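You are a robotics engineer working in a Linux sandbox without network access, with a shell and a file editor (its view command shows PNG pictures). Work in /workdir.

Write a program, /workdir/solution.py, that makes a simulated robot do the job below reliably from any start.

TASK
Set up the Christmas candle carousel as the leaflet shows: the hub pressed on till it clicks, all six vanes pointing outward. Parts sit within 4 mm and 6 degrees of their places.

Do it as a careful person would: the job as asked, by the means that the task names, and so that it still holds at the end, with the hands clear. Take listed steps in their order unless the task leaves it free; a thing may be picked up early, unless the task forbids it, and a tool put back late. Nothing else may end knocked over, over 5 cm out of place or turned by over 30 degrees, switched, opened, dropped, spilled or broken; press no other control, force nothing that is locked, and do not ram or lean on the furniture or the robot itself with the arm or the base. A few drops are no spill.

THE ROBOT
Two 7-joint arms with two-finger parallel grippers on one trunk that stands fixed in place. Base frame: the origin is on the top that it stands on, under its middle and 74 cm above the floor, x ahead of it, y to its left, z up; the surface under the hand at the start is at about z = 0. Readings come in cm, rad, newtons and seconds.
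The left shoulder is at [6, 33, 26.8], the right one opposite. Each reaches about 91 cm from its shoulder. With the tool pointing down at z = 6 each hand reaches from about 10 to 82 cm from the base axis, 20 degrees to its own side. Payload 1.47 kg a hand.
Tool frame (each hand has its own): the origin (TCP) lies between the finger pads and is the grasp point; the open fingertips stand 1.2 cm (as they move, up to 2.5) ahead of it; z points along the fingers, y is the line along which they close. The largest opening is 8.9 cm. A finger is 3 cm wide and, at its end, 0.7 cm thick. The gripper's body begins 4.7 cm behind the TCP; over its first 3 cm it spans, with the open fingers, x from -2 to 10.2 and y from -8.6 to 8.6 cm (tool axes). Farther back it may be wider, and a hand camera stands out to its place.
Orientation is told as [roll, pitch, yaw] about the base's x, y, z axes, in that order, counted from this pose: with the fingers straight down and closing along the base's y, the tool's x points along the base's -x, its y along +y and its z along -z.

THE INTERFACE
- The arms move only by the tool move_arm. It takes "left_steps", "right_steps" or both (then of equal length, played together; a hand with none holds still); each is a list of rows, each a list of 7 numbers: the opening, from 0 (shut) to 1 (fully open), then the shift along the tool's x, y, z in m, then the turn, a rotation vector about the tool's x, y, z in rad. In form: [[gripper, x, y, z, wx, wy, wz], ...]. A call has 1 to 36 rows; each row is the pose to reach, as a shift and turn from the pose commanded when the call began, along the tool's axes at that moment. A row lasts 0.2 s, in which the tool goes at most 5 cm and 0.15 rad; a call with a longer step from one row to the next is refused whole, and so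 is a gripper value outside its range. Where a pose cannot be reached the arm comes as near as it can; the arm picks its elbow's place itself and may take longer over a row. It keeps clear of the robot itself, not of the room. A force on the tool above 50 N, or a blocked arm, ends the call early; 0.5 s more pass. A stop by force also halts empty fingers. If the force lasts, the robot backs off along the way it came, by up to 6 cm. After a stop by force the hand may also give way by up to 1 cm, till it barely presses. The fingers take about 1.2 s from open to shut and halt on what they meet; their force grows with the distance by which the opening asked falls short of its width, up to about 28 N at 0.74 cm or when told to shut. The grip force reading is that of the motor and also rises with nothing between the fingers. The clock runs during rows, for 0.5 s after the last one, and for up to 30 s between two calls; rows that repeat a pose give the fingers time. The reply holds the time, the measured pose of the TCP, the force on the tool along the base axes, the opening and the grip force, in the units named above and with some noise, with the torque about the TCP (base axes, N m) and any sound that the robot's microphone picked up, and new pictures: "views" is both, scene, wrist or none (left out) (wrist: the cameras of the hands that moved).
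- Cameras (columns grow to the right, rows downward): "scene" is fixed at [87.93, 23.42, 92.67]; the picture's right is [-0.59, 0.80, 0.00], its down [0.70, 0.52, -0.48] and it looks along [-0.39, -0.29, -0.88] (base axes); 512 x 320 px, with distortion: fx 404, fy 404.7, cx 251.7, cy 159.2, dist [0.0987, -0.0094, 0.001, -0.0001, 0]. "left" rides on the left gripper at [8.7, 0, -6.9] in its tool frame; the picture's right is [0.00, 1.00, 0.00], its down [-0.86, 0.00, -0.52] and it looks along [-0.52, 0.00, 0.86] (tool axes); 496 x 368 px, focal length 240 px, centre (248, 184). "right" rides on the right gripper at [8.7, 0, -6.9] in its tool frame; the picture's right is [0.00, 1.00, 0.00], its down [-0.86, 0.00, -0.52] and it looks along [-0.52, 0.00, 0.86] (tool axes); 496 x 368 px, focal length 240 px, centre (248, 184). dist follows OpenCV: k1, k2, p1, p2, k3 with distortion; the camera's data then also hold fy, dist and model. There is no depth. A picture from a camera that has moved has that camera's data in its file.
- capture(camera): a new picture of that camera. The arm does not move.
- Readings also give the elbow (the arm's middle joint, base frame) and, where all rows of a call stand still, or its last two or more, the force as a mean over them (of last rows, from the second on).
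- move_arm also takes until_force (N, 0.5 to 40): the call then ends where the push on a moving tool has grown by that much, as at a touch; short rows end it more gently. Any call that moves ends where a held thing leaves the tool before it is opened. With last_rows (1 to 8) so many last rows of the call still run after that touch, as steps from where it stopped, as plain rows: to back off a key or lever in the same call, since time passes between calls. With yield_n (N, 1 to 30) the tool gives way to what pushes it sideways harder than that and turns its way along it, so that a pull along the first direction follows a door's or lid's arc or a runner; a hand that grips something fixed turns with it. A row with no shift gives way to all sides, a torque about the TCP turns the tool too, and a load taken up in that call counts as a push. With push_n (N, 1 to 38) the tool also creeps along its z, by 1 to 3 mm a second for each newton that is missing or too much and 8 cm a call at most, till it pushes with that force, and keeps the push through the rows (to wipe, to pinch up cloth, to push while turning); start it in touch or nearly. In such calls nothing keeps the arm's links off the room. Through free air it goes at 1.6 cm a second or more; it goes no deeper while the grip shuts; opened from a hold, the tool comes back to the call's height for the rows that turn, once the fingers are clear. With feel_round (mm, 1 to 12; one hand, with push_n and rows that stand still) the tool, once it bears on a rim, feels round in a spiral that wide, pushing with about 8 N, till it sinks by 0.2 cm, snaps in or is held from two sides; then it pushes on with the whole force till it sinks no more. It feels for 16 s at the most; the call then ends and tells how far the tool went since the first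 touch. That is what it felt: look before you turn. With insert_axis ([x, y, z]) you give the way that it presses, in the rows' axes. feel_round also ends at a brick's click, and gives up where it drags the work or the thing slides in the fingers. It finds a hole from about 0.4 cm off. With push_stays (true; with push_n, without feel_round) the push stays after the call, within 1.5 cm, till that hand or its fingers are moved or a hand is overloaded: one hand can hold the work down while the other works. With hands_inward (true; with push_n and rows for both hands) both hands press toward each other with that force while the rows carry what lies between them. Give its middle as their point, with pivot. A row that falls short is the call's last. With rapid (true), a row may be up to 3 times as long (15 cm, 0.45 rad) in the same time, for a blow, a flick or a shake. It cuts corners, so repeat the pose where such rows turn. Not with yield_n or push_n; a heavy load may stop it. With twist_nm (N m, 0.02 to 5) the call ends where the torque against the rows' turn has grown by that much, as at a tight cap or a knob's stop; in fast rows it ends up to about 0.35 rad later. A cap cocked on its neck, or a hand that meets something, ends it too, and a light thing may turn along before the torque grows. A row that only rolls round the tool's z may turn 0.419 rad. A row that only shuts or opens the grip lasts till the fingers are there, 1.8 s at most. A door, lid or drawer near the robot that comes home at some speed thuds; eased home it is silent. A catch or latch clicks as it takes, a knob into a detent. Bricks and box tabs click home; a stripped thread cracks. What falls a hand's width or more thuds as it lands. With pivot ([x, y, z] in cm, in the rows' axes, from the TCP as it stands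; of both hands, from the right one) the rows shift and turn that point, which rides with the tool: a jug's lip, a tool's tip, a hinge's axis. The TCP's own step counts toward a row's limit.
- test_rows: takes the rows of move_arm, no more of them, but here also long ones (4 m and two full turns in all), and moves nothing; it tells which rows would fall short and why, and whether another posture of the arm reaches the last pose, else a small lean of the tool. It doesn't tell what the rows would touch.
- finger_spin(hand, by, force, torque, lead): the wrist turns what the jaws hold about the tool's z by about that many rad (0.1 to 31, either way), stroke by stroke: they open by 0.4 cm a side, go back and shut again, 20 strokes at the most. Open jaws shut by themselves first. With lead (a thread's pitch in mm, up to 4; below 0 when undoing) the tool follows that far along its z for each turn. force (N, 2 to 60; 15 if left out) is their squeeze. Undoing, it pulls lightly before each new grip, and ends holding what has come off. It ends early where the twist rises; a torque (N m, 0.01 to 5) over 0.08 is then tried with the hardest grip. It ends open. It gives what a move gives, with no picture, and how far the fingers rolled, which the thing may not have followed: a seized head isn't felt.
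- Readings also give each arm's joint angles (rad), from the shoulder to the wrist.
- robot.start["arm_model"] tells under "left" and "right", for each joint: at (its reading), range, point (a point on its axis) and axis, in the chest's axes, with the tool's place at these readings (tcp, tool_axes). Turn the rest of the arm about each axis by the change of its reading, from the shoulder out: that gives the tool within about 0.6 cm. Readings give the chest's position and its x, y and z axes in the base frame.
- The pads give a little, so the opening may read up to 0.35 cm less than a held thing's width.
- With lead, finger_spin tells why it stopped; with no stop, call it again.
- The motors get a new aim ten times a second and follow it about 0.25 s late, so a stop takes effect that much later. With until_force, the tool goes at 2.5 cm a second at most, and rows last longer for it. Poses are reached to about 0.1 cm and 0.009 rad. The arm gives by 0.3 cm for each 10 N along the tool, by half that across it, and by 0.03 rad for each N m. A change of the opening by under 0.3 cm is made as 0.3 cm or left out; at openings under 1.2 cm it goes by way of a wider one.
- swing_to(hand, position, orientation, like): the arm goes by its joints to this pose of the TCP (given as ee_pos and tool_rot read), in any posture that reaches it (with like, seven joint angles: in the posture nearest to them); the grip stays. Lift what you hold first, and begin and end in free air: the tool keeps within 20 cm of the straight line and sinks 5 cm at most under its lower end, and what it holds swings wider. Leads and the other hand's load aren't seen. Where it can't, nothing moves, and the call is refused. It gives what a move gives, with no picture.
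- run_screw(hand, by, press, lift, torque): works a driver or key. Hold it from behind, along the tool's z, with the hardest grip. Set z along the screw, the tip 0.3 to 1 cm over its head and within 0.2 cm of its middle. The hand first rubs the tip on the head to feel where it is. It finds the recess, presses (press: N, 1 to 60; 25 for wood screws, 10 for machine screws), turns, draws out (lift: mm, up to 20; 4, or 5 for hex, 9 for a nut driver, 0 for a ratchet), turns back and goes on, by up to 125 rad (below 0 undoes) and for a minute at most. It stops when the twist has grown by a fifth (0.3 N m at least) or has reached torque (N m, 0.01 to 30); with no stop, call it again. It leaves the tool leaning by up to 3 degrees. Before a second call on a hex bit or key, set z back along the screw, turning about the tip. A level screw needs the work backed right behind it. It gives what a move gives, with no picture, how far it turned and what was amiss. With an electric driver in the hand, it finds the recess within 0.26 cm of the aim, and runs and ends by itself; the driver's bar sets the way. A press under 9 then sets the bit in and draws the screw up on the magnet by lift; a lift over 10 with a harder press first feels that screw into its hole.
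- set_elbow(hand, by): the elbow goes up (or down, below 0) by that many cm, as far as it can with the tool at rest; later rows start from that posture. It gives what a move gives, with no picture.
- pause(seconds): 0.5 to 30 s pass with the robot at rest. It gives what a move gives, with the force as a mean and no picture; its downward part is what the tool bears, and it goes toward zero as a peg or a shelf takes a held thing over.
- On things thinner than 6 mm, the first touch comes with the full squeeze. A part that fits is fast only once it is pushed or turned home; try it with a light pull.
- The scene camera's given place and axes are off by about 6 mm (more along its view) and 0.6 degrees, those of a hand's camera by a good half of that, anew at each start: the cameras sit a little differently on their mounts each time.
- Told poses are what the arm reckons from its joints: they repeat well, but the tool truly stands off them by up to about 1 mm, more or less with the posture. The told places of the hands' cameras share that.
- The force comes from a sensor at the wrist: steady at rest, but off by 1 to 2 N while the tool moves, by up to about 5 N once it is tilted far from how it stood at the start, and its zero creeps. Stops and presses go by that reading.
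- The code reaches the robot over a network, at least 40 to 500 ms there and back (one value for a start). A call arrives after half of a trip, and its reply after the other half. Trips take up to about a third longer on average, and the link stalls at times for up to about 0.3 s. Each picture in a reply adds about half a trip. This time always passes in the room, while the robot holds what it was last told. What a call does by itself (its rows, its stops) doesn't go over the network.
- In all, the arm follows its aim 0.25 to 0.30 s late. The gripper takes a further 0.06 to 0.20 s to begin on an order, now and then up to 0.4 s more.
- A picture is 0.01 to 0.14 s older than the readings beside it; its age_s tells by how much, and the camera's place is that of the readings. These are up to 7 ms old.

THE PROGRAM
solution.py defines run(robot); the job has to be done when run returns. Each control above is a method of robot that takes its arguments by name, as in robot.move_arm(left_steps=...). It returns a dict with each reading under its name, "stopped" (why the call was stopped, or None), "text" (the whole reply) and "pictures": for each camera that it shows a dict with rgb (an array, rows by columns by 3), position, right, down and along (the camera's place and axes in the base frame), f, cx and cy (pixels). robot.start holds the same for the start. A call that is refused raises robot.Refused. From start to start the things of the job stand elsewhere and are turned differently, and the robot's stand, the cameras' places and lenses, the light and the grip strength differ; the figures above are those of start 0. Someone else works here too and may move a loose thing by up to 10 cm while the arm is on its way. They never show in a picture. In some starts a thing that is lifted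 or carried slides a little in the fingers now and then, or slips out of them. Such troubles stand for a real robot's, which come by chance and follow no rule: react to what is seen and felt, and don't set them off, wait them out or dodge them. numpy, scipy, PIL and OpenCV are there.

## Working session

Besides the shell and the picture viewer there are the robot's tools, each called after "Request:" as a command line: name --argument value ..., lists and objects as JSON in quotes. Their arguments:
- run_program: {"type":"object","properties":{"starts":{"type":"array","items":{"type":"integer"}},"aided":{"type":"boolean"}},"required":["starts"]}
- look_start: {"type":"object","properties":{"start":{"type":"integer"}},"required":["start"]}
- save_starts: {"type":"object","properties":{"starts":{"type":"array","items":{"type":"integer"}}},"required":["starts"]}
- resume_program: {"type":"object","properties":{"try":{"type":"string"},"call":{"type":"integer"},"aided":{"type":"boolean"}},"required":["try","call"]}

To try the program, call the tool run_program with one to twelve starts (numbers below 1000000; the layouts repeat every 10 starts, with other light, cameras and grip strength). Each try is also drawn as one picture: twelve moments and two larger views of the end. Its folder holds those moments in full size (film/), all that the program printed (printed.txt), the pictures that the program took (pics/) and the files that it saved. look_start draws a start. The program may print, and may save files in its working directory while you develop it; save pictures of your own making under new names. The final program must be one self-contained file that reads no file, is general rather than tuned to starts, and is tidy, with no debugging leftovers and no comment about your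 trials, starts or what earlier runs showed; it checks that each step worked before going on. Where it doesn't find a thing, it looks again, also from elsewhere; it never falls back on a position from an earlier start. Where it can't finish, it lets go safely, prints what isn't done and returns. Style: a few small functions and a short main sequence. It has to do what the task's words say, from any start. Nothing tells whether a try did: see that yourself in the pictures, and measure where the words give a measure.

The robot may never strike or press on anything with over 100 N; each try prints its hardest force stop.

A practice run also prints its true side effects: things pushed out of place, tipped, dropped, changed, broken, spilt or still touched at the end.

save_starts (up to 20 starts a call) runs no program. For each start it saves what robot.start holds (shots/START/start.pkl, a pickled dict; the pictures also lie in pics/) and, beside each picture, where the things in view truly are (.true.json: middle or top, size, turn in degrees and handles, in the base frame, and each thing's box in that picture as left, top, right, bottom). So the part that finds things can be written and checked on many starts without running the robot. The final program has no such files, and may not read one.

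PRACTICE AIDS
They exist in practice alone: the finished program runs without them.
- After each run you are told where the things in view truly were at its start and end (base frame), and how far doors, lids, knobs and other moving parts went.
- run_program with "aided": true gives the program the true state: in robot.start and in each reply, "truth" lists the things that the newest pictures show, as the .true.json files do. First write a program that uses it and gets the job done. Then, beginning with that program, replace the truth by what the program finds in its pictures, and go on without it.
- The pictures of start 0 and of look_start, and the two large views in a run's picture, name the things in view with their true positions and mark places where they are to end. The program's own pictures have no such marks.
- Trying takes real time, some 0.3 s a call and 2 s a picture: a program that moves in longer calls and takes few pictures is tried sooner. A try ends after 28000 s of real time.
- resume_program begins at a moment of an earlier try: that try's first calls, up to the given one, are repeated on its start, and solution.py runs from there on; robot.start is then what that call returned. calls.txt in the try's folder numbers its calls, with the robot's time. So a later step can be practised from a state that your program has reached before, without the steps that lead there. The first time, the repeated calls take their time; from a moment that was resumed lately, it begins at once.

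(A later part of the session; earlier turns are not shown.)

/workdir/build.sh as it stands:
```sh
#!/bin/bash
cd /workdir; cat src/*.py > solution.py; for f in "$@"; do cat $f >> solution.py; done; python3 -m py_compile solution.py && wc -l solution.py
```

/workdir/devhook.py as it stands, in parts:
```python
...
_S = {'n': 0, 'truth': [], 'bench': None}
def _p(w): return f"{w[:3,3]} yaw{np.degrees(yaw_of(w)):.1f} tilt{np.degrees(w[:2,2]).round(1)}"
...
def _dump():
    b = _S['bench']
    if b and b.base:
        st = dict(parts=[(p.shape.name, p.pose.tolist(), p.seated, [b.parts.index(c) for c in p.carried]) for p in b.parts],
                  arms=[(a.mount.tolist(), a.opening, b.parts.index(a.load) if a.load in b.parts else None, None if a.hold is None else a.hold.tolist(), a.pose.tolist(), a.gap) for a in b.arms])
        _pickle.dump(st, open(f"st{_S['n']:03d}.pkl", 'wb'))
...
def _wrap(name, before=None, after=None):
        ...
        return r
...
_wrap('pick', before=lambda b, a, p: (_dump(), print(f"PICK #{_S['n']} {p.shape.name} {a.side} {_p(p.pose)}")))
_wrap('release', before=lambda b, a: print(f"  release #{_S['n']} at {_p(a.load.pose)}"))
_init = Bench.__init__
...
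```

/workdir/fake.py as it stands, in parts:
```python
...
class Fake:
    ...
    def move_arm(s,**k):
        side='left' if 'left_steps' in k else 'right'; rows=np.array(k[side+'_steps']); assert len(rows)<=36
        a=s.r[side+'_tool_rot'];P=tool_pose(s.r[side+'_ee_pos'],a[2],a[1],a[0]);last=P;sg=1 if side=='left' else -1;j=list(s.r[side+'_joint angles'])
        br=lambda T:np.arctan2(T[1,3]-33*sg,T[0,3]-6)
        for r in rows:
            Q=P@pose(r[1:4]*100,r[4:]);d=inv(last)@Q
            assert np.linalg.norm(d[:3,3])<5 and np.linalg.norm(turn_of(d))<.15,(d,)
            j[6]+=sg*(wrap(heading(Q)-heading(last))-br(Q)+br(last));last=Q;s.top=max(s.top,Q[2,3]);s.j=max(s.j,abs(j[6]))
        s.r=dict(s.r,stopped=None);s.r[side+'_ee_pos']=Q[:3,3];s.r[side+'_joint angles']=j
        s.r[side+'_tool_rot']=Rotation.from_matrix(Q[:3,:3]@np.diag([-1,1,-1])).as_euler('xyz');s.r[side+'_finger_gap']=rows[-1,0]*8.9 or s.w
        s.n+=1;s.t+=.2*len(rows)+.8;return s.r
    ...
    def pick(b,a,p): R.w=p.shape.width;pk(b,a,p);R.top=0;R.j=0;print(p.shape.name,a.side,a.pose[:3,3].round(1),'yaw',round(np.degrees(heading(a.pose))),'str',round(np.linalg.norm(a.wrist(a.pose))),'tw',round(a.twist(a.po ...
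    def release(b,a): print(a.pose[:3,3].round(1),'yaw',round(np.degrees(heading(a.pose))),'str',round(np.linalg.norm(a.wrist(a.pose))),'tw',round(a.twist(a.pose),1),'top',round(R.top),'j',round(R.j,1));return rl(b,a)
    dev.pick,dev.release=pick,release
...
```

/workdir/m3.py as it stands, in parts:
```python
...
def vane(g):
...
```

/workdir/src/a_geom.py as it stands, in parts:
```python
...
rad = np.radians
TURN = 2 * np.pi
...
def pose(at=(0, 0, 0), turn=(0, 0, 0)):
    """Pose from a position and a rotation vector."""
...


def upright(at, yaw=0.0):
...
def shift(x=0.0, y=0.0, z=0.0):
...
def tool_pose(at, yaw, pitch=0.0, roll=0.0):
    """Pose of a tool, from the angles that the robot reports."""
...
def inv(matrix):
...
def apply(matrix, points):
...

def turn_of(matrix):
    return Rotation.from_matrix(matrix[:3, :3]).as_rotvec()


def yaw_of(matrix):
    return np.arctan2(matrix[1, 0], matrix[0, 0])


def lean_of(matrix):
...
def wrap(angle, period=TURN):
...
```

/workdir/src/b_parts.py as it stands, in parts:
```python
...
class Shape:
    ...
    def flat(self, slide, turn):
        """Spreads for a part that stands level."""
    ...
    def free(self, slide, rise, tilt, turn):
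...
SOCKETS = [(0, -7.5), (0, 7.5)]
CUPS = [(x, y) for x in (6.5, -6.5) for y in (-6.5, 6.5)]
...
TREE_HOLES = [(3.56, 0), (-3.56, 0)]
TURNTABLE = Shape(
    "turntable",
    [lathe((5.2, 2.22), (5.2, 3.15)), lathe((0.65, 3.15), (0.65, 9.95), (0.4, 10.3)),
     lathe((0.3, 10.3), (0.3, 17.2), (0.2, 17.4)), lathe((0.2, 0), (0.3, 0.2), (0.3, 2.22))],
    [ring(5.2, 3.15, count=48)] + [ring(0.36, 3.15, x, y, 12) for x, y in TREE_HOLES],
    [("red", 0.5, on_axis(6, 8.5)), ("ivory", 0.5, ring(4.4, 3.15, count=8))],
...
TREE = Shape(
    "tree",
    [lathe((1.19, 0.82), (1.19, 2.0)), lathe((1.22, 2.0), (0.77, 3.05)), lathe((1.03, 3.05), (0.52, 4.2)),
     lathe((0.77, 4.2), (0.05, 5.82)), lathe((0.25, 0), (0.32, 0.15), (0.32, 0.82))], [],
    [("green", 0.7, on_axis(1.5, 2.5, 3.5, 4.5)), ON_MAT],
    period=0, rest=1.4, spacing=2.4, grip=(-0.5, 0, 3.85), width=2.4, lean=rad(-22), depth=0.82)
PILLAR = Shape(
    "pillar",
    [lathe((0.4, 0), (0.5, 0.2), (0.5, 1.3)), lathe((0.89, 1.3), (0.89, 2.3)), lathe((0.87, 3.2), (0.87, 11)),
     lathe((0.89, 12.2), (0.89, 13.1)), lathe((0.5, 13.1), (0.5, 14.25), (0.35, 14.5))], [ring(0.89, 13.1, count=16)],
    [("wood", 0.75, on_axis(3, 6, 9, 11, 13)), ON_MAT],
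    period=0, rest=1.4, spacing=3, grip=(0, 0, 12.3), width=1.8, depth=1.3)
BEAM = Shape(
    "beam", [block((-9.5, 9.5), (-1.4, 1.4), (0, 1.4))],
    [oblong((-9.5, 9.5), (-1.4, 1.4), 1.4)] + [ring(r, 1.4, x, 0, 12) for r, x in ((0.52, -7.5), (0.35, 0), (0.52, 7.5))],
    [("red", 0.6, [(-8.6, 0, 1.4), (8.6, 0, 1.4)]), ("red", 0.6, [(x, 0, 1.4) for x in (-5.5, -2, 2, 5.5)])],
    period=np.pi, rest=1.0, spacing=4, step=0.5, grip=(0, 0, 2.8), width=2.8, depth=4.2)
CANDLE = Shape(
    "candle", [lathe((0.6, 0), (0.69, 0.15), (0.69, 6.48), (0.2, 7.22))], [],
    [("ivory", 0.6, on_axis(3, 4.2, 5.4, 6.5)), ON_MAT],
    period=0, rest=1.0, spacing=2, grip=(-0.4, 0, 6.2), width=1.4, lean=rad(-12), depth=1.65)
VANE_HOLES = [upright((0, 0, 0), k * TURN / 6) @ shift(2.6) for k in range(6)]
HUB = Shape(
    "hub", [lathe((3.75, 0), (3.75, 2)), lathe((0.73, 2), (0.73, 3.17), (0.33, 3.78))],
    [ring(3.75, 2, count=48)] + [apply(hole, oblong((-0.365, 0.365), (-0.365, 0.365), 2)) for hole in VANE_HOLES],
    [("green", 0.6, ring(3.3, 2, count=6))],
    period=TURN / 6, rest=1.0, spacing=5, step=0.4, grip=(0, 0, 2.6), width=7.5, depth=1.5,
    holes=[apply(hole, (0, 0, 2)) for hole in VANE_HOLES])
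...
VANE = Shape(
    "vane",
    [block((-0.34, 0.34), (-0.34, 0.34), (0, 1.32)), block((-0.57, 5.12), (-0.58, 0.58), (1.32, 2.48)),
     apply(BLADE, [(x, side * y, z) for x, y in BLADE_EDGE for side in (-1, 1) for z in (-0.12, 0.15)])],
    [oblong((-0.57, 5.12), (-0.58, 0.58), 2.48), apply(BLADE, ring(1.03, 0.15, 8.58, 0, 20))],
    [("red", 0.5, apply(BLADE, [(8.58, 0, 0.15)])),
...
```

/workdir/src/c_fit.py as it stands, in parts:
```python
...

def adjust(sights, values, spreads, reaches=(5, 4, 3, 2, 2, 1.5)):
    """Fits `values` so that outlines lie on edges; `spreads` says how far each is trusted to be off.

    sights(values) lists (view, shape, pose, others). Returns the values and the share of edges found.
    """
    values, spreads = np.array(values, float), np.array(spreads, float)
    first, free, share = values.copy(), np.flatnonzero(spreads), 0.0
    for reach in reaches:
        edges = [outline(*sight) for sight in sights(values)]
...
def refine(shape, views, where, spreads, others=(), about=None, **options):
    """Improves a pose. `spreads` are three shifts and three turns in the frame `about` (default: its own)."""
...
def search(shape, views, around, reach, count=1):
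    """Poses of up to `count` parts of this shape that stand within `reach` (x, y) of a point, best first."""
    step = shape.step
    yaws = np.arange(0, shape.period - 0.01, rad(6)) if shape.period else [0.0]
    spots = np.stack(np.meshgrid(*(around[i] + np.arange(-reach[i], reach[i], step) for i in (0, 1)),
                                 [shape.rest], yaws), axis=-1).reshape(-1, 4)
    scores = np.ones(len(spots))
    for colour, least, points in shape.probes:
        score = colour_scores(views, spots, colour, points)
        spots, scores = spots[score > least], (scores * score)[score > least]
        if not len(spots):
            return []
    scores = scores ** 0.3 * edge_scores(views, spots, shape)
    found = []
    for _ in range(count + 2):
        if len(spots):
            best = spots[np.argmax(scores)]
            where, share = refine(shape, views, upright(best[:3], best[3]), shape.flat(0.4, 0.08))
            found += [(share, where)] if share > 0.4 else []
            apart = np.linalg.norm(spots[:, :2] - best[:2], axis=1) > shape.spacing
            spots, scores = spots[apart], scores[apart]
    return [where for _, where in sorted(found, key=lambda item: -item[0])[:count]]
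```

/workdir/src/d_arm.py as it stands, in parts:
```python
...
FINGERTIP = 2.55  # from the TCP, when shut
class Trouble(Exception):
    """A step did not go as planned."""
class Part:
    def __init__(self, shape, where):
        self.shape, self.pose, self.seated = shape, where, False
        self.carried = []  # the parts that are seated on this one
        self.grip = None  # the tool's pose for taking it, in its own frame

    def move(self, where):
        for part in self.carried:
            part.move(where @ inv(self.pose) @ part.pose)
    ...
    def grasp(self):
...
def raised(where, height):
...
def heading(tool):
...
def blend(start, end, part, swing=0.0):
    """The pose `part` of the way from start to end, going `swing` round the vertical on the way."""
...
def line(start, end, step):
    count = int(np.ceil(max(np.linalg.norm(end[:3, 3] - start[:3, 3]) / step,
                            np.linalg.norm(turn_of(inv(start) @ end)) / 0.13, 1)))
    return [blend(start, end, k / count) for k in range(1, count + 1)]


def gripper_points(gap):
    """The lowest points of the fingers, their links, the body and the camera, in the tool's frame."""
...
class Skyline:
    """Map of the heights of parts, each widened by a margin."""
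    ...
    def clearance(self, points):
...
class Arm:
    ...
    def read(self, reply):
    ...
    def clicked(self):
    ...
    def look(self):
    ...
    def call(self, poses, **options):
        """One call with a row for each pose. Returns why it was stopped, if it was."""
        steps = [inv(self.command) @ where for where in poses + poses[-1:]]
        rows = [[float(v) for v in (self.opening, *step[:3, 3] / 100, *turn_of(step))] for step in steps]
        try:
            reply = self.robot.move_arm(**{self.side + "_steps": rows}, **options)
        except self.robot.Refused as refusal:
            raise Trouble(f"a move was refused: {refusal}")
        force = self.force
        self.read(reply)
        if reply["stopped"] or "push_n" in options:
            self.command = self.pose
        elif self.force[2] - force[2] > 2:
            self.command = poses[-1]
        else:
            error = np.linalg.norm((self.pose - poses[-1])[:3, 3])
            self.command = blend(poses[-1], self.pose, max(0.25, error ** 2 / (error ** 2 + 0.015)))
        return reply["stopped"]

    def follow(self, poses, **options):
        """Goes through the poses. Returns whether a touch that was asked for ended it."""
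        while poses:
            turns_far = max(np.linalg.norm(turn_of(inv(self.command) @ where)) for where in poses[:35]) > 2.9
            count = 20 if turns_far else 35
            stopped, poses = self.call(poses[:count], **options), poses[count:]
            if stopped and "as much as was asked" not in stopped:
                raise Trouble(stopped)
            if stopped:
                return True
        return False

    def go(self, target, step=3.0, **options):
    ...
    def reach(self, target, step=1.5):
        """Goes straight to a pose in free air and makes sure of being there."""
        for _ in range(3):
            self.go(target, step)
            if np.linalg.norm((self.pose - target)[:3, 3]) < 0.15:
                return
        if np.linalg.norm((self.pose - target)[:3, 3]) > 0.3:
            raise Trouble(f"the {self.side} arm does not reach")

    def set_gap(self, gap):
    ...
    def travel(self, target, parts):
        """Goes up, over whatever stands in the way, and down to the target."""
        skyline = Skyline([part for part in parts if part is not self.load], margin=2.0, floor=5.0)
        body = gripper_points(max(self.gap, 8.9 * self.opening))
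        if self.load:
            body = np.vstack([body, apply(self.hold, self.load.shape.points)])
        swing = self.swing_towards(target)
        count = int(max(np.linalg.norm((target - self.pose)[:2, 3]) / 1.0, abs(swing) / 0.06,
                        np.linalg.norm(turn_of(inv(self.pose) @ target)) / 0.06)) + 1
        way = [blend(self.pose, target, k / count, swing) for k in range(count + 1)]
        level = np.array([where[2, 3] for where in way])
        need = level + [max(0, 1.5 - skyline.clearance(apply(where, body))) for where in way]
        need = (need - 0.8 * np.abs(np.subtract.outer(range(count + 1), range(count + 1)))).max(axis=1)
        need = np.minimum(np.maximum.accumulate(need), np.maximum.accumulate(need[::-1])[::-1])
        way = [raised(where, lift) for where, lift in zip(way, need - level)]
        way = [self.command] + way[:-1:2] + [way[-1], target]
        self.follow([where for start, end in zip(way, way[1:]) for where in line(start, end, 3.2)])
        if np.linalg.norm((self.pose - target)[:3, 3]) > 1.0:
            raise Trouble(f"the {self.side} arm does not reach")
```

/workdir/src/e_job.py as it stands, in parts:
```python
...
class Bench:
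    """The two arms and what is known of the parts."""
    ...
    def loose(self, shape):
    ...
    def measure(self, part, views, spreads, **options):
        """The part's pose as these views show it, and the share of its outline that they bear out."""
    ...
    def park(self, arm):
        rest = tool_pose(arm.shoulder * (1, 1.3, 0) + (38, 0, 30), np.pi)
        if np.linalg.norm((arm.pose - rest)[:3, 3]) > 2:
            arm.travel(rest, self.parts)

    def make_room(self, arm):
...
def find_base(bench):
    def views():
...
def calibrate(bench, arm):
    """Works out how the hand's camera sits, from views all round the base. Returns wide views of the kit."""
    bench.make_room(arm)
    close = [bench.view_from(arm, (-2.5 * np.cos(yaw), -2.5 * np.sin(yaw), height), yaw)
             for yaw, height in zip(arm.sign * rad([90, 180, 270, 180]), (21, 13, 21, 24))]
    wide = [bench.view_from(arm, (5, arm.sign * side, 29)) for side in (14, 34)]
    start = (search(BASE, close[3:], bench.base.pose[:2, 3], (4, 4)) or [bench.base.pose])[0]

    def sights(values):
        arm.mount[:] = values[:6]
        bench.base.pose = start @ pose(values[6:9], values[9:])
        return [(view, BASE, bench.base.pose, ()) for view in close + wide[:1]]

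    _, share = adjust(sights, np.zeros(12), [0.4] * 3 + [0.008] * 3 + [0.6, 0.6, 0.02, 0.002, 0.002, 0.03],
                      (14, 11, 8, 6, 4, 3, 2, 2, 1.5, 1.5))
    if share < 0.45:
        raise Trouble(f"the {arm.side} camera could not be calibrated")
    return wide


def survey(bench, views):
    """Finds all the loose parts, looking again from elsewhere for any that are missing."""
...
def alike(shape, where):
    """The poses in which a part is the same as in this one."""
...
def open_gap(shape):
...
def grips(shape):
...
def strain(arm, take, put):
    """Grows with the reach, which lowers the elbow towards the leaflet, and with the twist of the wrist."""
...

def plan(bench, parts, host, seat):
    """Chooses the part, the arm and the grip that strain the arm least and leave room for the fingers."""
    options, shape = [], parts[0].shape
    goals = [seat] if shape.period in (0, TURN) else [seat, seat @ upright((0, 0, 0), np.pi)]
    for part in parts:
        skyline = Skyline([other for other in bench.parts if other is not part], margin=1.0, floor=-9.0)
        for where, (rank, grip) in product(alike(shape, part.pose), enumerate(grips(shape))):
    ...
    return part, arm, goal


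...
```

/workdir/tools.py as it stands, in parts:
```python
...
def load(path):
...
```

```bash
cd /workdir && cp -r src src_011 && python3 - <<'E'
import re
p='src/c_fit.py'; s=open(p).read()
old=s[s.index("    found = []\n    for _ in range(count + 2):"):]
new='''    fits = []
    while len(spots) and len(fits) < 4 * count + 3:
        best = spots[np.argmax(scores)]
        fits.append(refine(shape, views, upright(best[:3], best[3]), shape.flat(0.4, 0.08)))
        apart = np.linalg.norm(spots[:, :2] - best[:2], axis=1) > 0.4 * shape.spacing
        spots, scores = spots[apart], scores[apart]
    found = []
    for where, share in sorted(fits, key=lambda fit: -fit[1]):
        if share > 0.4 and all(distance(where, other) > shape.spacing for other in found):
            found.append(where)
    return found[:count]


'''
open(p,'w').write(s.replace(old,new))

p='src/a_geom.py'; s=open(p).read()
s=s.replace('''def turn_of(matrix):''','''def distance(first, second):
    return np.linalg.norm((first - second)[:3, 3])


def turn_of(matrix):''')
open(p,'w').write(s)

p='src/d_arm.py'; s=open(p).read()
s=s.replace('''        self.grip = None  # the tool's pose for taking it, in its own frame
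''','''        self.grip = None  # the tool's pose for taking it, in its own frame
        self.origin = where  # where it was taken from
        self.place = np.eye(4)  # where it belongs, in the base's frame
''')
s=s.replace("np.linalg.norm(end[:3, 3] - start[:3, 3]) / step","distance(start, end) / step")
s=s.replace("np.linalg.norm((self.pose - poses[-1])[:3, 3])","distance(self.pose, poses[-1])")
s=s.replace("np.linalg.norm((self.pose - target)[:3, 3])","distance(self.pose, target)")
old=s[s.index("        way = [self.command] + way[:-1:2]"):]
new='''        way = [self.command] + way[:-1:2] + [way[-1]]
        self.follow([where for start, end in zip(way, way[1:]) for where in line(start, end, 3.2)])
        if distance(way[-1], target) > 0.01 and self.go(target, 0.5, until_force=8):
            self.go(way[-1])
            raise Trouble(f"the {self.side} hand met something on its way down")
        if distance(self.pose, target) > 1.0:
            raise Trouble(f"the {self.side} arm does not reach")


'''
open(p,'w').write(s.replace(old,new))

p='src/e_job.py'; s=open(p).read()
s=s.replace("np.linalg.norm((arm.pose - rest)[:3, 3])","distance(arm.pose, rest)")
old=s[s.index("def plan(bench"):]
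new='''def plan(bench, shape, host, seats):
    """Chooses the nearest part with room for the gripper, and the arm, grip and seat that strain least."""
    goals = [seat @ upright((0, 0, 0), yaw) for seat in seats for yaw in ((0,) if shape.period in (0, TURN) else (0, np.pi))]
    for part in sorted(bench.loose(shape), key=lambda part: distance(part.pose, host.pose)):
        skyline, options = Skyline([other for other in bench.parts if other is not part], margin=1.0, floor=-9.0), []
        for where, (rank, grip) in product(alike(shape, part.pose), enumerate(grips(shape))):
            room = skyline.clearance(apply(where @ grip, gripper_points(open_gap(shape))))
            options += [(strain(arm, where @ grip, host.pose @ goal @ grip) + 20 * max(0, 1 - room) + 15 * rank,
                         where, grip, arm, goal) for goal, arm in product(goals, bench.arms) if room > 0]
        if options:
            _, part.pose, part.grip, arm, goal = min(options, key=lambda option: option[0])
            return part, arm, goal
    raise Trouble(f"there is no room to take a {shape.name}")


def relocate(bench, arm, part):
    """Searches for a part that is no longer where it was."""
    views, (x, y) = [], part.pose[:2, 3]
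    known = [other.pose for other in bench.parts if other is not part and other.shape is part.shape]
    for yaw, reach in ((180, 14), (140, 14), (220, 25)):
        arm.travel(tool_pose((x + 1, y, 27), rad(yaw)), bench.parts)
        views.append(arm.look())
        for where in search(part.shape, views, (x, y), (reach, reach), len(known) + 1):
            if all(distance(where, other) > 1.5 for other in known):
                return part.move(min(alike(part.shape, where), key=lambda same: angle_between(same, part.pose)))
    raise Trouble(f"the {part.shape.name} is gone")


def hover(shape):
    """How far the hand rises to clear a part and see it."""
    return max(6, shape.height - shape.grip[2] + 4)


def pick(bench, arm, part):
    shape = part.shape
    arm.opening = open_gap(shape) / 8.9
    arm.travel(raised(part.grasp(), hover(shape)), bench.parts)
    where, share = bench.measure(part, [arm.look()], shape.flat(0.2, 0.03))
    if share < 0.4 or distance(where, part.pose) > 0.6:
        relocate(bench, arm, part)
        raise Trouble(f"the {shape.name} has moved")
    part.pose = part.origin = where
    if not arm.go(raised(part.grasp(), 4), 0.5, until_force=6):
        arm.go(part.grasp(), 0.5, until_force=6)
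    if distance(arm.pose, part.grasp()) > 0.3:
        raise Trouble(f"the fingers met something beside the {shape.name}")
    arm.set_gap(0)
    if abs(arm.gap - shape.width) > 0.35:
        arm.set_gap(open_gap(shape))
        raise Trouble(f"the fingers missed the {shape.name}")
    arm.load, arm.hold = part, inv(part.grip)
    arm.go(raised(arm.pose, 3), 0.5)


def check_hold(bench, arm, view):
    """Measures how the part sits in the fingers, where it may have slid."""
    part = arm.load
    spin = 0.03 if part.shape in (TURNTABLE, HUB) else 0.002
    where, share = bench.measure(part, [view], (0.05, 0.12, 0.05, 0.02, 0.004, spin), about=arm.pose)
    slid, better = bench.measure(part, [view], (0.2, 0.12, 0.6, 0.02, 0.06, spin), about=arm.pose, reaches=WIDE)
    part.pose = slid if better > share + 0.07 else where
    arm.hold = inv(arm.pose) @ part.pose


def aim(bench, arm, host, seat):
    """Brings the part near its seat and measures both in one picture."""
    shape = arm.load.shape
    aside = {BEAM: shift(y=5 * arm.sign), HUB: shift(x=6)}.get(shape, shift())
    if shape is VANE and arm.load.grip[0, 0] > 0:
        aside = shift(-2.6, 6.5)
    spreads = (0.1, 0.1, 0, 0, 0, 0.005) if host is bench.base else host.shape.free(0.1, 0.03, 0.01, 0.05)
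    for _ in range(2):
        arm.travel(raised(host.pose @ seat @ aside @ inv(arm.hold), shape.depth + 3), bench.parts)
        view = arm.look()
        where, share = bench.measure(host, [view], spreads)
        if share > 0.4:
            host.move(where)
            return check_hold(bench, arm, view)
        relocate(bench, arm, bench.base)
    raise Trouble(f"the {host.shape.name} is not to be seen")


NUDGES = [(0, 0), (0, 0), (1, 0), (-1, 0), (0, 1), (0, -1), (2, 0), (-2, 0), (0, 2), (0, -2)]


def lower(arm, where, nudge):
    """Lowers the load to a pose, by touch. Returns whether it got there; if not, it is lifted again."""
    tool, depth = where @ inv(arm.hold), arm.load.shape.depth
    tool[:3, 3] += apply(upright((0, 0, 0), heading(tool)), (0.1 * nudge[0], 0.08 * nudge[1], 0))
    arm.reach(raised(tool, depth + 0.5))
    arm.go(raised(tool, -0.25), 0.1, until_force=7)
    home = arm.pose[2, 3] - tool[2, 3] < 0.35
    arm.go(raised(arm.command, arm.pose[2, 3] - arm.command[2, 3]) if home else raised(tool, depth + 1))
    return home


def insert(bench, arm, host, seat):
    """Lowers the load into its seat. Where it lands on the rim it is tried again, a little aside."""
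    for nudge in NUDGES:
        aim(bench, arm, host, seat)
        if lower(arm, host.pose @ seat, nudge):
            return
    raise Trouble(f"the {arm.load.shape.name} does not go in")


def square_up(bench, arm, host):
    """The rotor turns at a touch. This turns it back to the leaflet's heading, by the part just put in."""
    off = wrap(yaw_of(host.pose) - yaw_of(bench.base.pose @ host.place))
    if host.shape.holes and abs(off) > rad(1.5):
        back = upright(host.pose[:3, 3], -off) @ shift(*-host.pose[:3, 3])
        arm.follow([blend(arm.command, back @ arm.command, k / 6) for k in range(1, 7)], until_force=6)
        host.move(back @ host.pose)


def press_home(arm, hub):
    """Presses on the hub's knob with the shut fingers, harder and harder, till it clicks."""
    on_knob = tool_pose(apply(hub.pose, (0, 0, HUB.height + FINGERTIP)), heading(arm.pose))
    arm.reach(raised(on_knob, 1))
    arm.set_gap(0)
    arm.go(raised(on_knob, -1), 0.1, until_force=6)
    for force in (15, 25, 33, 38, 38):
        if not arm.clicked():
            arm.follow([arm.command] * 8, push_n=force)
    arm.go(raised(on_knob, 4), 0.5)
    return arm.clicked()


def release(arm):
    shape, arm.load = arm.load.shape, None
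    arm.set_gap(open_gap(shape))
    arm.go(raised(arm.pose, hover(shape)), 1.0)


def in_place(bench, part, goal, views):
    """Measures a part that has been let go. Returns whether it sits at the goal."""
    part.pose, share = bench.measure(part, views, part.shape.free(0.1, 0.1, 0.015, 0.04))
    turned = angle_between(part.pose, goal) if part.shape.period else lean_of(part.pose)
    return share > 0.35 and distance(part.pose, goal) < 0.35 and turned < rad(5.5)


def empty_hand(bench, arm):
    """Puts back what the hand still holds, and draws the hand up."""
    if arm.load:
        arm.set_gap(0)
        if arm.gap > arm.load.shape.width - 0.35:
            arm.travel(raised(arm.load.origin @ inv(arm.hold), arm.load.shape.depth + 3), bench.parts)
            any(lower(arm, arm.load.origin, nudge) for nudge in NUDGES)
        return release(arm)
    arm.go(raised(arm.pose, 4), 0.5, until_force=8)


def fit_one(bench, arm, part, host, seat):
    bench.make_room(arm)
    pick(bench, arm, part)
    arm.sounds.clear()
    insert(bench, arm, host, seat)
    square_up(bench, arm, host)
    release(arm)
    if not in_place(bench, part, host.pose @ seat, [arm.look()]):
        raise Trouble(f"the {part.shape.name} does not sit right")
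    if part.shape is HUB and not any(press_home(arm, part) for _ in range(3)):
        raise Trouble("the hub does not click")
    part.seated, part.place = True, host.place @ seat
    host.carried.append(part)


def install(bench, shape, host, seats):
    """Fills the seats, which are told in the host's frame, with parts of this shape. Returns the last."""
    for _ in range(len(seats) + 5):
        part, arm, seat = plan(bench, shape, host, seats)
        try:
            fit_one(bench, arm, part, host, seat)
            seats = [other for other in seats if distance(other, seat) > 1]
        except Trouble as trouble:
            print("Trying again:", trouble)
            empty_hand(bench, arm)
        if not seats:
            return part
    raise Trouble(f"a {shape.name} could not be fitted")


# ---------------------------------------------------------------- the job

def seat_at(shape, x, y, top, yaw=0.0):
    """The seat in a hole whose rim is at `top`. A round part is held with the camera away from `yaw`."""
    return upright((x, y, top - shape.depth), yaw)


def assemble(bench):
    base = bench.base
    turntable = install(bench, TURNTABLE, base, [seat_at(TURNTABLE, 0, 0, 4.3)])
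    install(bench, TREE, turntable, [seat_at(TREE, x, y, 3.15, np.arctan2(-y, -x)) for x, y in TREE_HOLES])
    install(bench, PILLAR, base, [seat_at(PILLAR, x, y, 3.47, np.arctan2(-y, -x)) for x, y in SOCKETS])
    beam = install(bench, BEAM, base, [upright((0, 0, 15.27), TURN / 4)])
    install(bench, CANDLE, base, [seat_at(CANDLE, x, y, 3.66, np.arctan2(0, -x)) for x, y in CUPS])
    hub = install(bench, HUB, beam, [seat_at(HUB, 0, 0, 4.3)])
    # The side away from the waiting vanes is filled first, so that no blade stands over them.
    holes = sorted(VANE_HOLES, key=lambda hole: -sum(distance(hub.pose @ hole, vane.pose) for vane in bench.loose(VANE)))
    for side in (holes[:3], holes[3:]):
        install(bench, VANE, hub, [hole @ seat_at(VANE, 0, 0, 2.0) for hole in side])


def run(robot):
    bench = Bench(robot)
    try:
        bench.base = find_base(bench)
        bench.base.pose = upright(bench.base.pose[:3, 3], wrap(yaw_of(bench.base.pose), np.pi))
        bench.parts = [bench.base]
        survey(bench, [view for arm in bench.arms for view in calibrate(bench, arm)])
        assemble(bench)
    except Trouble as trouble:
        print("Not finished:", trouble)
    for arm in bench.arms:
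        bench.park(arm)
'''
open(p,'w').write(s.replace(old,new))

p='src/a_geom.py'; s=open(p).read()
s=s.replace('''def yaw_of(matrix):''','''def angle_between(first, second):
    return np.linalg.norm(turn_of(inv(first) @ second))


def yaw_of(matrix):''')
open(p,'w').write(s)
p='src/d_arm.py'; s=open(p).read()
s=s.replace('''max(distance(start, end) / step,
                            np.linalg.norm(turn_of(inv(start) @ end)) / 0.13, 1)''','''max(distance(start, end) / step, angle_between(start, end) / 0.13, 1)''')
s=s.replace("np.linalg.norm(turn_of(inv(self.command) @ where))","angle_between(self.command, where)")
s=s.replace("np.linalg.norm(turn_of(inv(self.pose) @ target))","angle_between(self.pose, target)")
open(p,'w').write(s)
p='src/c_fit.py'; s=open(p).read()
s=s.replace('''def adjust(sights, values, spreads, reaches=(5, 4, 3, 2, 2, 1.5)):''','''NARROW = (5, 4, 3, 2, 2, 1.5)  # how far edges are looked for in each round of a fit, in pixels
WIDE = (14, 11, 8, 6) + NARROW[1:]


def adjust(sights, values, spreads, reaches=NARROW):''')
open(p,'w').write(s)
p='src/e_job.py'; s=open(p).read()
s=s.replace('''0.002, 0.002, 0.03],
                      (14, 11, 8, 6, 4, 3, 2, 2, 1.5, 1.5))''','''0.002, 0.002, 0.03], WIDE)''')
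open(p,'w').write(s)
p='devhook.py'; s=open(p).read()
s=s.replace('''_wrap('release', before=lambda b, a: print(f"  release #{_S['n']} at {_p(a.load.pose)}"))''','''_wrap('release', before=lambda a: print(f"  release #{_S['n']} at {_p(a.load.pose)}"))
_wrap('in_place', after=lambda r, b, p, g, v: print(f"  inplace {r} {p.shape.name} off{(inv(g) @ p.pose)[:3,3]} {np.degrees(turn_of(inv(g) @ p.pose)).round(1)}"))''')
s=s.replace("st = dict(parts=[(p.shape.name, p.pose.tolist(), p.seated, [b.parts.index(c) for c in p.carried]) for p in b.parts],","st = dict(parts=[(p.shape.name, p.pose.tolist(), p.seated, [b.parts.index(c) for c in p.carried]) for p in b.parts], places=[p.place.tolist() for p in b.parts], grips=[None if p.grip is None else p.grip.tolist() for p in b.parts], origins=[p.origin.tolist() for p in b.parts],")
open('devhook.py','w').write(s)
E
sed -i 's/def release(b,a): print/def release(a): print/; s/return rl(b,a)/return rl(a)/' fake.py && python3 fake.py; python3 t_survey.py
```

```text
turntable left [39.3 21.7 19.3] yaw 180 str 39 tw 0.3 -> [ 46.8 -13.5  17.8] yaw 180 str 64 tw 0.9 top 30 j 0.9
tree right [53.8  4.   8.2] yaw 90 str 55 tw -2.1 -> [ 50.9 -13.5   8.8] yaw 180 str 58 tw -0.3 top 23 j 2.7
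tree left [53.8 12.   8.3] yaw -90 str 49 tw 1.8 -> [ 42.7 -13.5   8.8] yaw 0 str 54 tw -2.1 top 25 j 2.2
pillar right [36.8  4.5 16.7] yaw 120 str 51 tw -1.9 -> [ 46.8 -21.   15.2] yaw 90 str 45 tw -1.9 top 34 j 2.4
pillar right [36.8 11.  16.7] yaw -90 str 56 tw 0.6 -> [46.8 -6.  15.2] yaw -90 str 51 tw 1.0 top 21 j 0.5
beam left [60.8 15.5  6.8] yaw 90 str 58 tw -1.3 -> [ 46.8 -13.5  18.8] yaw 90 str 64 tw -0.7 top 26 j 1.2
candle left [45.3  3.4 10.2] yaw -90 str 47 tw 2.1 -> [39.9 -7.   9. ] yaw 0 str 50 tw -2.2 top 22 j 2.2
candle right [46.7  7.2 10.2] yaw 120 str 57 tw -1.7 -> [ 53.7 -20.    9. ] yaw 180 str 55 tw -0.2 top 25 j 2.3
candle left [45.  11.8 10.2] yaw 30 str 43 tw -2.0 -> [ 39.9 -20.    9. ] yaw 0 str 61 tw -2.1 top 25 j 2.1
candle left [46.8 16.7 10.2] yaw -150 str 48 tw 0.8 -> [53.7 -7.   9. ] yaw -180 str 67 tw 0.6 top 14 j 0.9
hub left [52.8 22.5  6.6] yaw 150 str 48 tw -0.3 -> [ 46.8 -13.5  21.2] yaw 90 str 65 tw -0.7 top 26 j 0.8
Trying again: the hub does not click
hub right [ 46.8 -13.5  24.2] yaw -150 str 50 tw 0.1 -> [ 46.8 -13.5  21.2] yaw -90 str 49 tw 1.1 top 26 j 0.8
Trying again: the hub does not click
hub right [ 46.8 -13.5  24.2] yaw -90 str 50 tw 1.1 -> [ 46.8 -13.5  21.2] yaw -90 str 49 tw 1.1 top 26 j 0.8
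Trying again: the hub does not click
hub right [ 46.8 -13.5  24.2] yaw -90 str 50 tw 1.1 -> [ 46.8 -13.5  21.2] yaw -90 str 49 tw 1.1 top 26 j 0.8
Trying again: the hub does not click
hub right [ 46.8 -13.5  24.2] yaw -90 str 50 tw 1.1 -> [ 46.8 -13.5  21.2] yaw -90 str 49 tw 1.1 top 26 j 0.8
Trying again: the hub does not click
hub right [ 46.8 -13.5  24.2] yaw -90 str 50 tw 1.1 -> [ 46.8 -13.5  21.2] yaw -90 str 49 tw 1.1 top 26 j 0.8
Trying again: the hub does not click
turntable 4.6 [([39.38, 21.68], 0.79, 0.3)]
tree 0.9 [([53.83, 4.5], 0.72, 0.94), ([53.8, 11.48], 0.57, 0.85)]
pillar 1.5 [([36.77, 4.54], 0.61, 0.58), ([36.8, 11.03], 0.6, 0.55)]
beam 1.8 [([60.83, 15.47], 0.96, 0.78), ([60.85, 20.98], 0.55, 0.64)]
candle 1.0 [([45.27, 2.97], 0.65, 0.65), ([46.49, 16.48], 0.55, 0.55), ([45.29, 11.96], 0.48, 0.54), ([46.48, 7.48], 0.45, 0.61)]
hub 1.3 [([52.83, 22.48], 0.79, 0.89)]
vane 6.3 [([48.28, -30.05], 0.89, 0.29), ([58.28, -30.06], 0.88, 0.65), ([38.23, -30.06], 0.87, 0.48), ([38.23, -43.07], 0.86, 0.27), ([58.25, -43.09], 0.85, 0.42), ([48.27, -43.08], 0.77, 0.16)]Traceback (most recent call last):
  File "/workdir/fake.py", line 28, in <module>
    assemble(b);print(R.n,R.t)
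    ~~~~~~~~^^^
  File "/workdir/src/e_job.py", line 317, in assemble
    hub = install(bench, HUB, beam, [seat_at(HUB, 0, 0, 4.3)])
  File "/workdir/src/e_job.py", line 300, in install
    raise Trouble(f"a {shape.name} could not be fitted")
dev.Trouble: a hub could not be fitted
```

```bash
cd /workdir && python3 - <<'E'
p='src/e_job.py'; s=open(p).read()
s=s.replace('''    install(bench, CANDLE, base, [seat_at(CANDLE, x, y, 3.66, np.arctan2(0, -x)) for x, y in CUPS])
''','''    for side in (CUPS[:2], CUPS[2:]):
        install(bench, CANDLE, base, [seat_at(CANDLE, x, y, 3.66, np.arctan2(0, -x)) for x, y in side])
''')
open(p,'w').write(s)
p='fake.py'; s=open(p).read()
s=s.replace("s.r=dict(s.r,stopped=None)","s.r=dict(s.r,stopped=None,heard='snap' if 'push_n' in k else None)")
open(p,'w').write(s)
E
python3 fake.py; for s in 0 1 2; do grep -E "fit" runs/011_start$s/printed.txt | awk '{for(i=1;i<=NF;i++) if($i=="share") printf "%s:%s ", substr($3,1,3), $(i+1)}'; echo; done
```

```text
turntable left [39.3 21.7 19.3] yaw 180 str 39 tw 0.3 -> [ 46.8 -13.5  17.8] yaw 180 str 64 tw 0.9 top 30 j 0.9
tree right [53.8  4.   8.2] yaw 90 str 55 tw -2.1 -> [ 50.9 -13.5   8.8] yaw 180 str 58 tw -0.3 top 23 j 2.7
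tree left [53.8 12.   8.3] yaw -90 str 49 tw 1.8 -> [ 42.7 -13.5   8.8] yaw 0 str 54 tw -2.1 top 25 j 2.2
pillar right [36.8  4.5 16.7] yaw 120 str 51 tw -1.9 -> [ 46.8 -21.   15.2] yaw 90 str 45 tw -1.9 top 34 j 2.4
pillar right [36.8 11.  16.7] yaw -90 str 56 tw 0.6 -> [46.8 -6.  15.2] yaw -90 str 51 tw 1.0 top 21 j 0.5
beam left [60.8 15.5  6.8] yaw 90 str 58 tw -1.3 -> [ 46.8 -13.5  18.8] yaw 90 str 64 tw -0.7 top 26 j 1.2
candle right [45.3  3.4 10.2] yaw -90 str 58 tw 0.8 -> [ 53.7 -20.    9. ] yaw 180 str 55 tw -0.2 top 25 j 0.7
candle right [46.7  7.2 10.2] yaw 120 str 57 tw -1.7 -> [53.7 -7.   9. ] yaw 180 str 59 tw -0.5 top 21 j 2.3
candle left [45.  11.8 10.2] yaw 30 str 43 tw -2.0 -> [39.9 -7.   9. ] yaw 0 str 50 tw -2.2 top 20 j 2.2
candle left [46.2 16.3 10.2] yaw 30 str 41 tw -2.1 -> [ 39.9 -20.    9. ] yaw 0 str 61 tw -2.1 top 25 j 2.2
hub left [52.8 22.5  6.6] yaw 150 str 48 tw -0.3 -> [ 46.8 -13.5  21.2] yaw 90 str 65 tw -0.7 top 26 j 0.8
vane right [ 48.3 -31.6   9.4] yaw 90 str 43 tw -1.6 -> [46.8 -9.4 23.1] yaw -90 str 52 tw 1.0 top 28 j 2.1
vane right [ 38.3 -31.6   9.4] yaw -90 str 33 tw 1.5 -> [ 43.2 -11.4  23.1] yaw 150 str 48 tw -1.0 top 28 j 1.5
vane right [ 58.3 -31.6   9.4] yaw 90 str 53 tw -1.6 -> [ 50.4 -11.5  23.1] yaw -150 str 54 tw 0.1 top 28 j 2.0
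vane right [ 48.3 -44.6   9.4] yaw -90 str 44 tw 1.8 -> [ 43.2 -15.6  23.1] yaw -150 str 46 tw 0.1 top 28 j 1.4
vane right [ 38.3 -44.6   9.4] yaw -90 str 35 tw 1.9 -> [ 46.8 -17.6  23.1] yaw -90 str 48 tw 1.2 top 28 j 1.5
vane right [ 58.3 -44.6   9.4] yaw -90 str 54 tw 1.8 -> [ 50.4 -15.5  23.1] yaw -30 str 52 tw 2.2 top 28 j 1.8
226 618.6000000000008
turntable left [44.3 21.7 19.3] yaw 180 str 43 tw 0.3 -> [ 51.8 -13.5  17.8] yaw 180 str 67 tw 0.8 top 30 j 0.8
tree right [58.8  4.   8.2] yaw 90 str 60 tw -2.1 -> [ 55.9 -13.5   8.8] yaw 180 str 62 tw -0.3 top 23 j 2.6
tree left [58.8 12.   8.3] yaw -90 str 54 tw 1.8 -> [ 47.7 -13.5   8.8] yaw 0 str 57 tw -2.2 top 25 j 2.3
pillar right [41.8  4.5 16.7] yaw 120 str 54 tw -1.9 -> [ 51.8 -21.   15.2] yaw 90 str 49 tw -1.8 top 34 j 2.3
pillar right [41.8 11.  16.7] yaw -120 str 59 tw 0.2 -> [51.8 -6.  15.2] yaw -90 str 55 tw 1.0 top 22 j 0.6
beam left [65.8 15.5  6.8] yaw 90 str 62 tw -1.3 -> [ 51.8 -13.5  18.8] yaw 90 str 67 tw -0.8 top 26 j 1.3
candle right [50.3  3.4 10.2] yaw -90 str 61 tw 0.8 -> [ 58.7 -20.    9. ] yaw 180 str 60 tw -0.2 top 25 j 0.7
candle right [51.8  7.3 10.2] yaw 150 str 63 tw -1.2 -> [58.7 -7.   9. ] yaw 180 str 64 tw -0.4 top 21 j 1.7
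candle left [50.  11.8 10.2] yaw 30 str 47 tw -2.1 -> [44.9 -7.   9. ] yaw 0 str 53 tw -2.3 top 20 j 2.3
candle left [51.2 16.3 10.2] yaw 30 str 46 tw -2.2 -> [ 44.9 -20.    9. ] yaw 0 str 63 tw -2.1 top 25 j 2.2
hub left [57.8 22.5  6.6] yaw 150 str 53 tw -0.3 -> [ 51.8 -13.5  21.2] yaw 90 str 68 tw -0.8 top 26 j 0.8
vane right [ 53.3 -31.6   9.4] yaw 90 str 48 tw -1.6 -> [51.8 -9.4 23.1] yaw -90 str 56 tw 1.1 top 28 j 2.1
vane right [ 43.3 -31.6   9.4] yaw -90 str 38 tw 1.5 -> [ 48.2 -11.5  23.1] yaw 150 str 52 tw -1.0 top 28 j 1.4
vane right [ 63.3 -31.6   9.4] yaw 90 str 58 tw -1.6 -> [ 55.4 -11.5  23.1] yaw -150 str 58 tw 0.1 top 28 j 2.0
vane right [ 53.3 -44.6   9.4] yaw -90 str 49 tw 1.8 -> [ 48.2 -15.6  23.1] yaw -150 str 50 tw 0.1 top 28 j 1.4
vane right [ 43.3 -44.6   9.4] yaw -90 str 40 tw 1.9 -> [ 51.8 -17.6  23.1] yaw -90 str 53 tw 1.2 top 28 j 1.4
vane right [ 63.3 -44.6   9.4] yaw -90 str 59 tw 1.8 -> [ 55.4 -15.6  23.1] yaw -30 str 56 tw 2.3 top 28 j 1.8
225 614.400000000001
tur:0.91 bas:0.82 tur:0.73 tur:0.72 tre:0.80 tur:0.80 tre:0.50 tre:0.72 tre:0.66 tur:0.82 tre:0.59 tre:0.78 pil:0.72 bas:0.66 pil:0.67 pil:0.72 pil:0.61 bas:0.69 pil:0.61 pil:0.64 bea:0.94 bas:0.77 bea:0.84 bea:0.83 can:0.63 bas:0.75 can:0.72 can:0.63 can:0.70 bas:0.73 can:0.69 can:0.64 can:0.33 can:0.67 bas:0.67 can:0.75 can:0.57 can:0.66 bas:0.65 can:0.67 can:0.62 hub:0.07 hub:0.72 bea:0.81 hub:0.53 hub:0.14 van:0.73 hub:0.27 
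tur:0.88 bas:0.88 tur:0.72 tur:0.77 tre:0.82 tur:0.79 tre:0.58 tre:0.76 tre:0.66 tur:0.74 tre:0.54 tre:0.75 pil:0.62 bas:0.68 pil:0.63 pil:0.73 pil:0.58 bas:0.66 pil:0.70 pil:0.65 bea:0.90 bas:0.82 bea:0.80 bea:0.86 can:0.74 bas:0.71 can:0.61 can:0.63 can:0.69 bas:0.76 can:0.75 can:0.72 can:0.60 bas:0.67 can:0.60 can:0.66 can:0.71 bas:0.73 can:0.70 can:0.70 hub:0.74 bea:0.88 hub:0.65 hub:0.18 van:0.71 hub:0.31 
tur:0.91 bas:0.89 tur:0.81 tur:0.87 tre:0.86 tur:0.80 tre:0.59 tre:0.71 tre:0.67 tur:0.77 tre:0.53 tre:0.76 pil:0.65 bas:0.63 pil:0.57 pil:0.75 pil:0.60 bas:0.64 pil:0.59 pil:0.63 bea:0.97 bas:0.82 bea:0.74 bea:0.83 can:0.71 bas:0.75 can:0.70 can:0.63 can:0.72 bas:0.78 can:0.59 can:0.69 can:0.67 bas:0.64 can:0.65 can:0.60 can:0.71 bas:0.76 can:0.71 can:0.70 hub:0.80 bea:0.84 hub:0.59 hub:0.11 van:0.73 hub:0.24 
```

```bash
cd /workdir && ./build.sh devhook.py
```

```text
1035 solution.py
```

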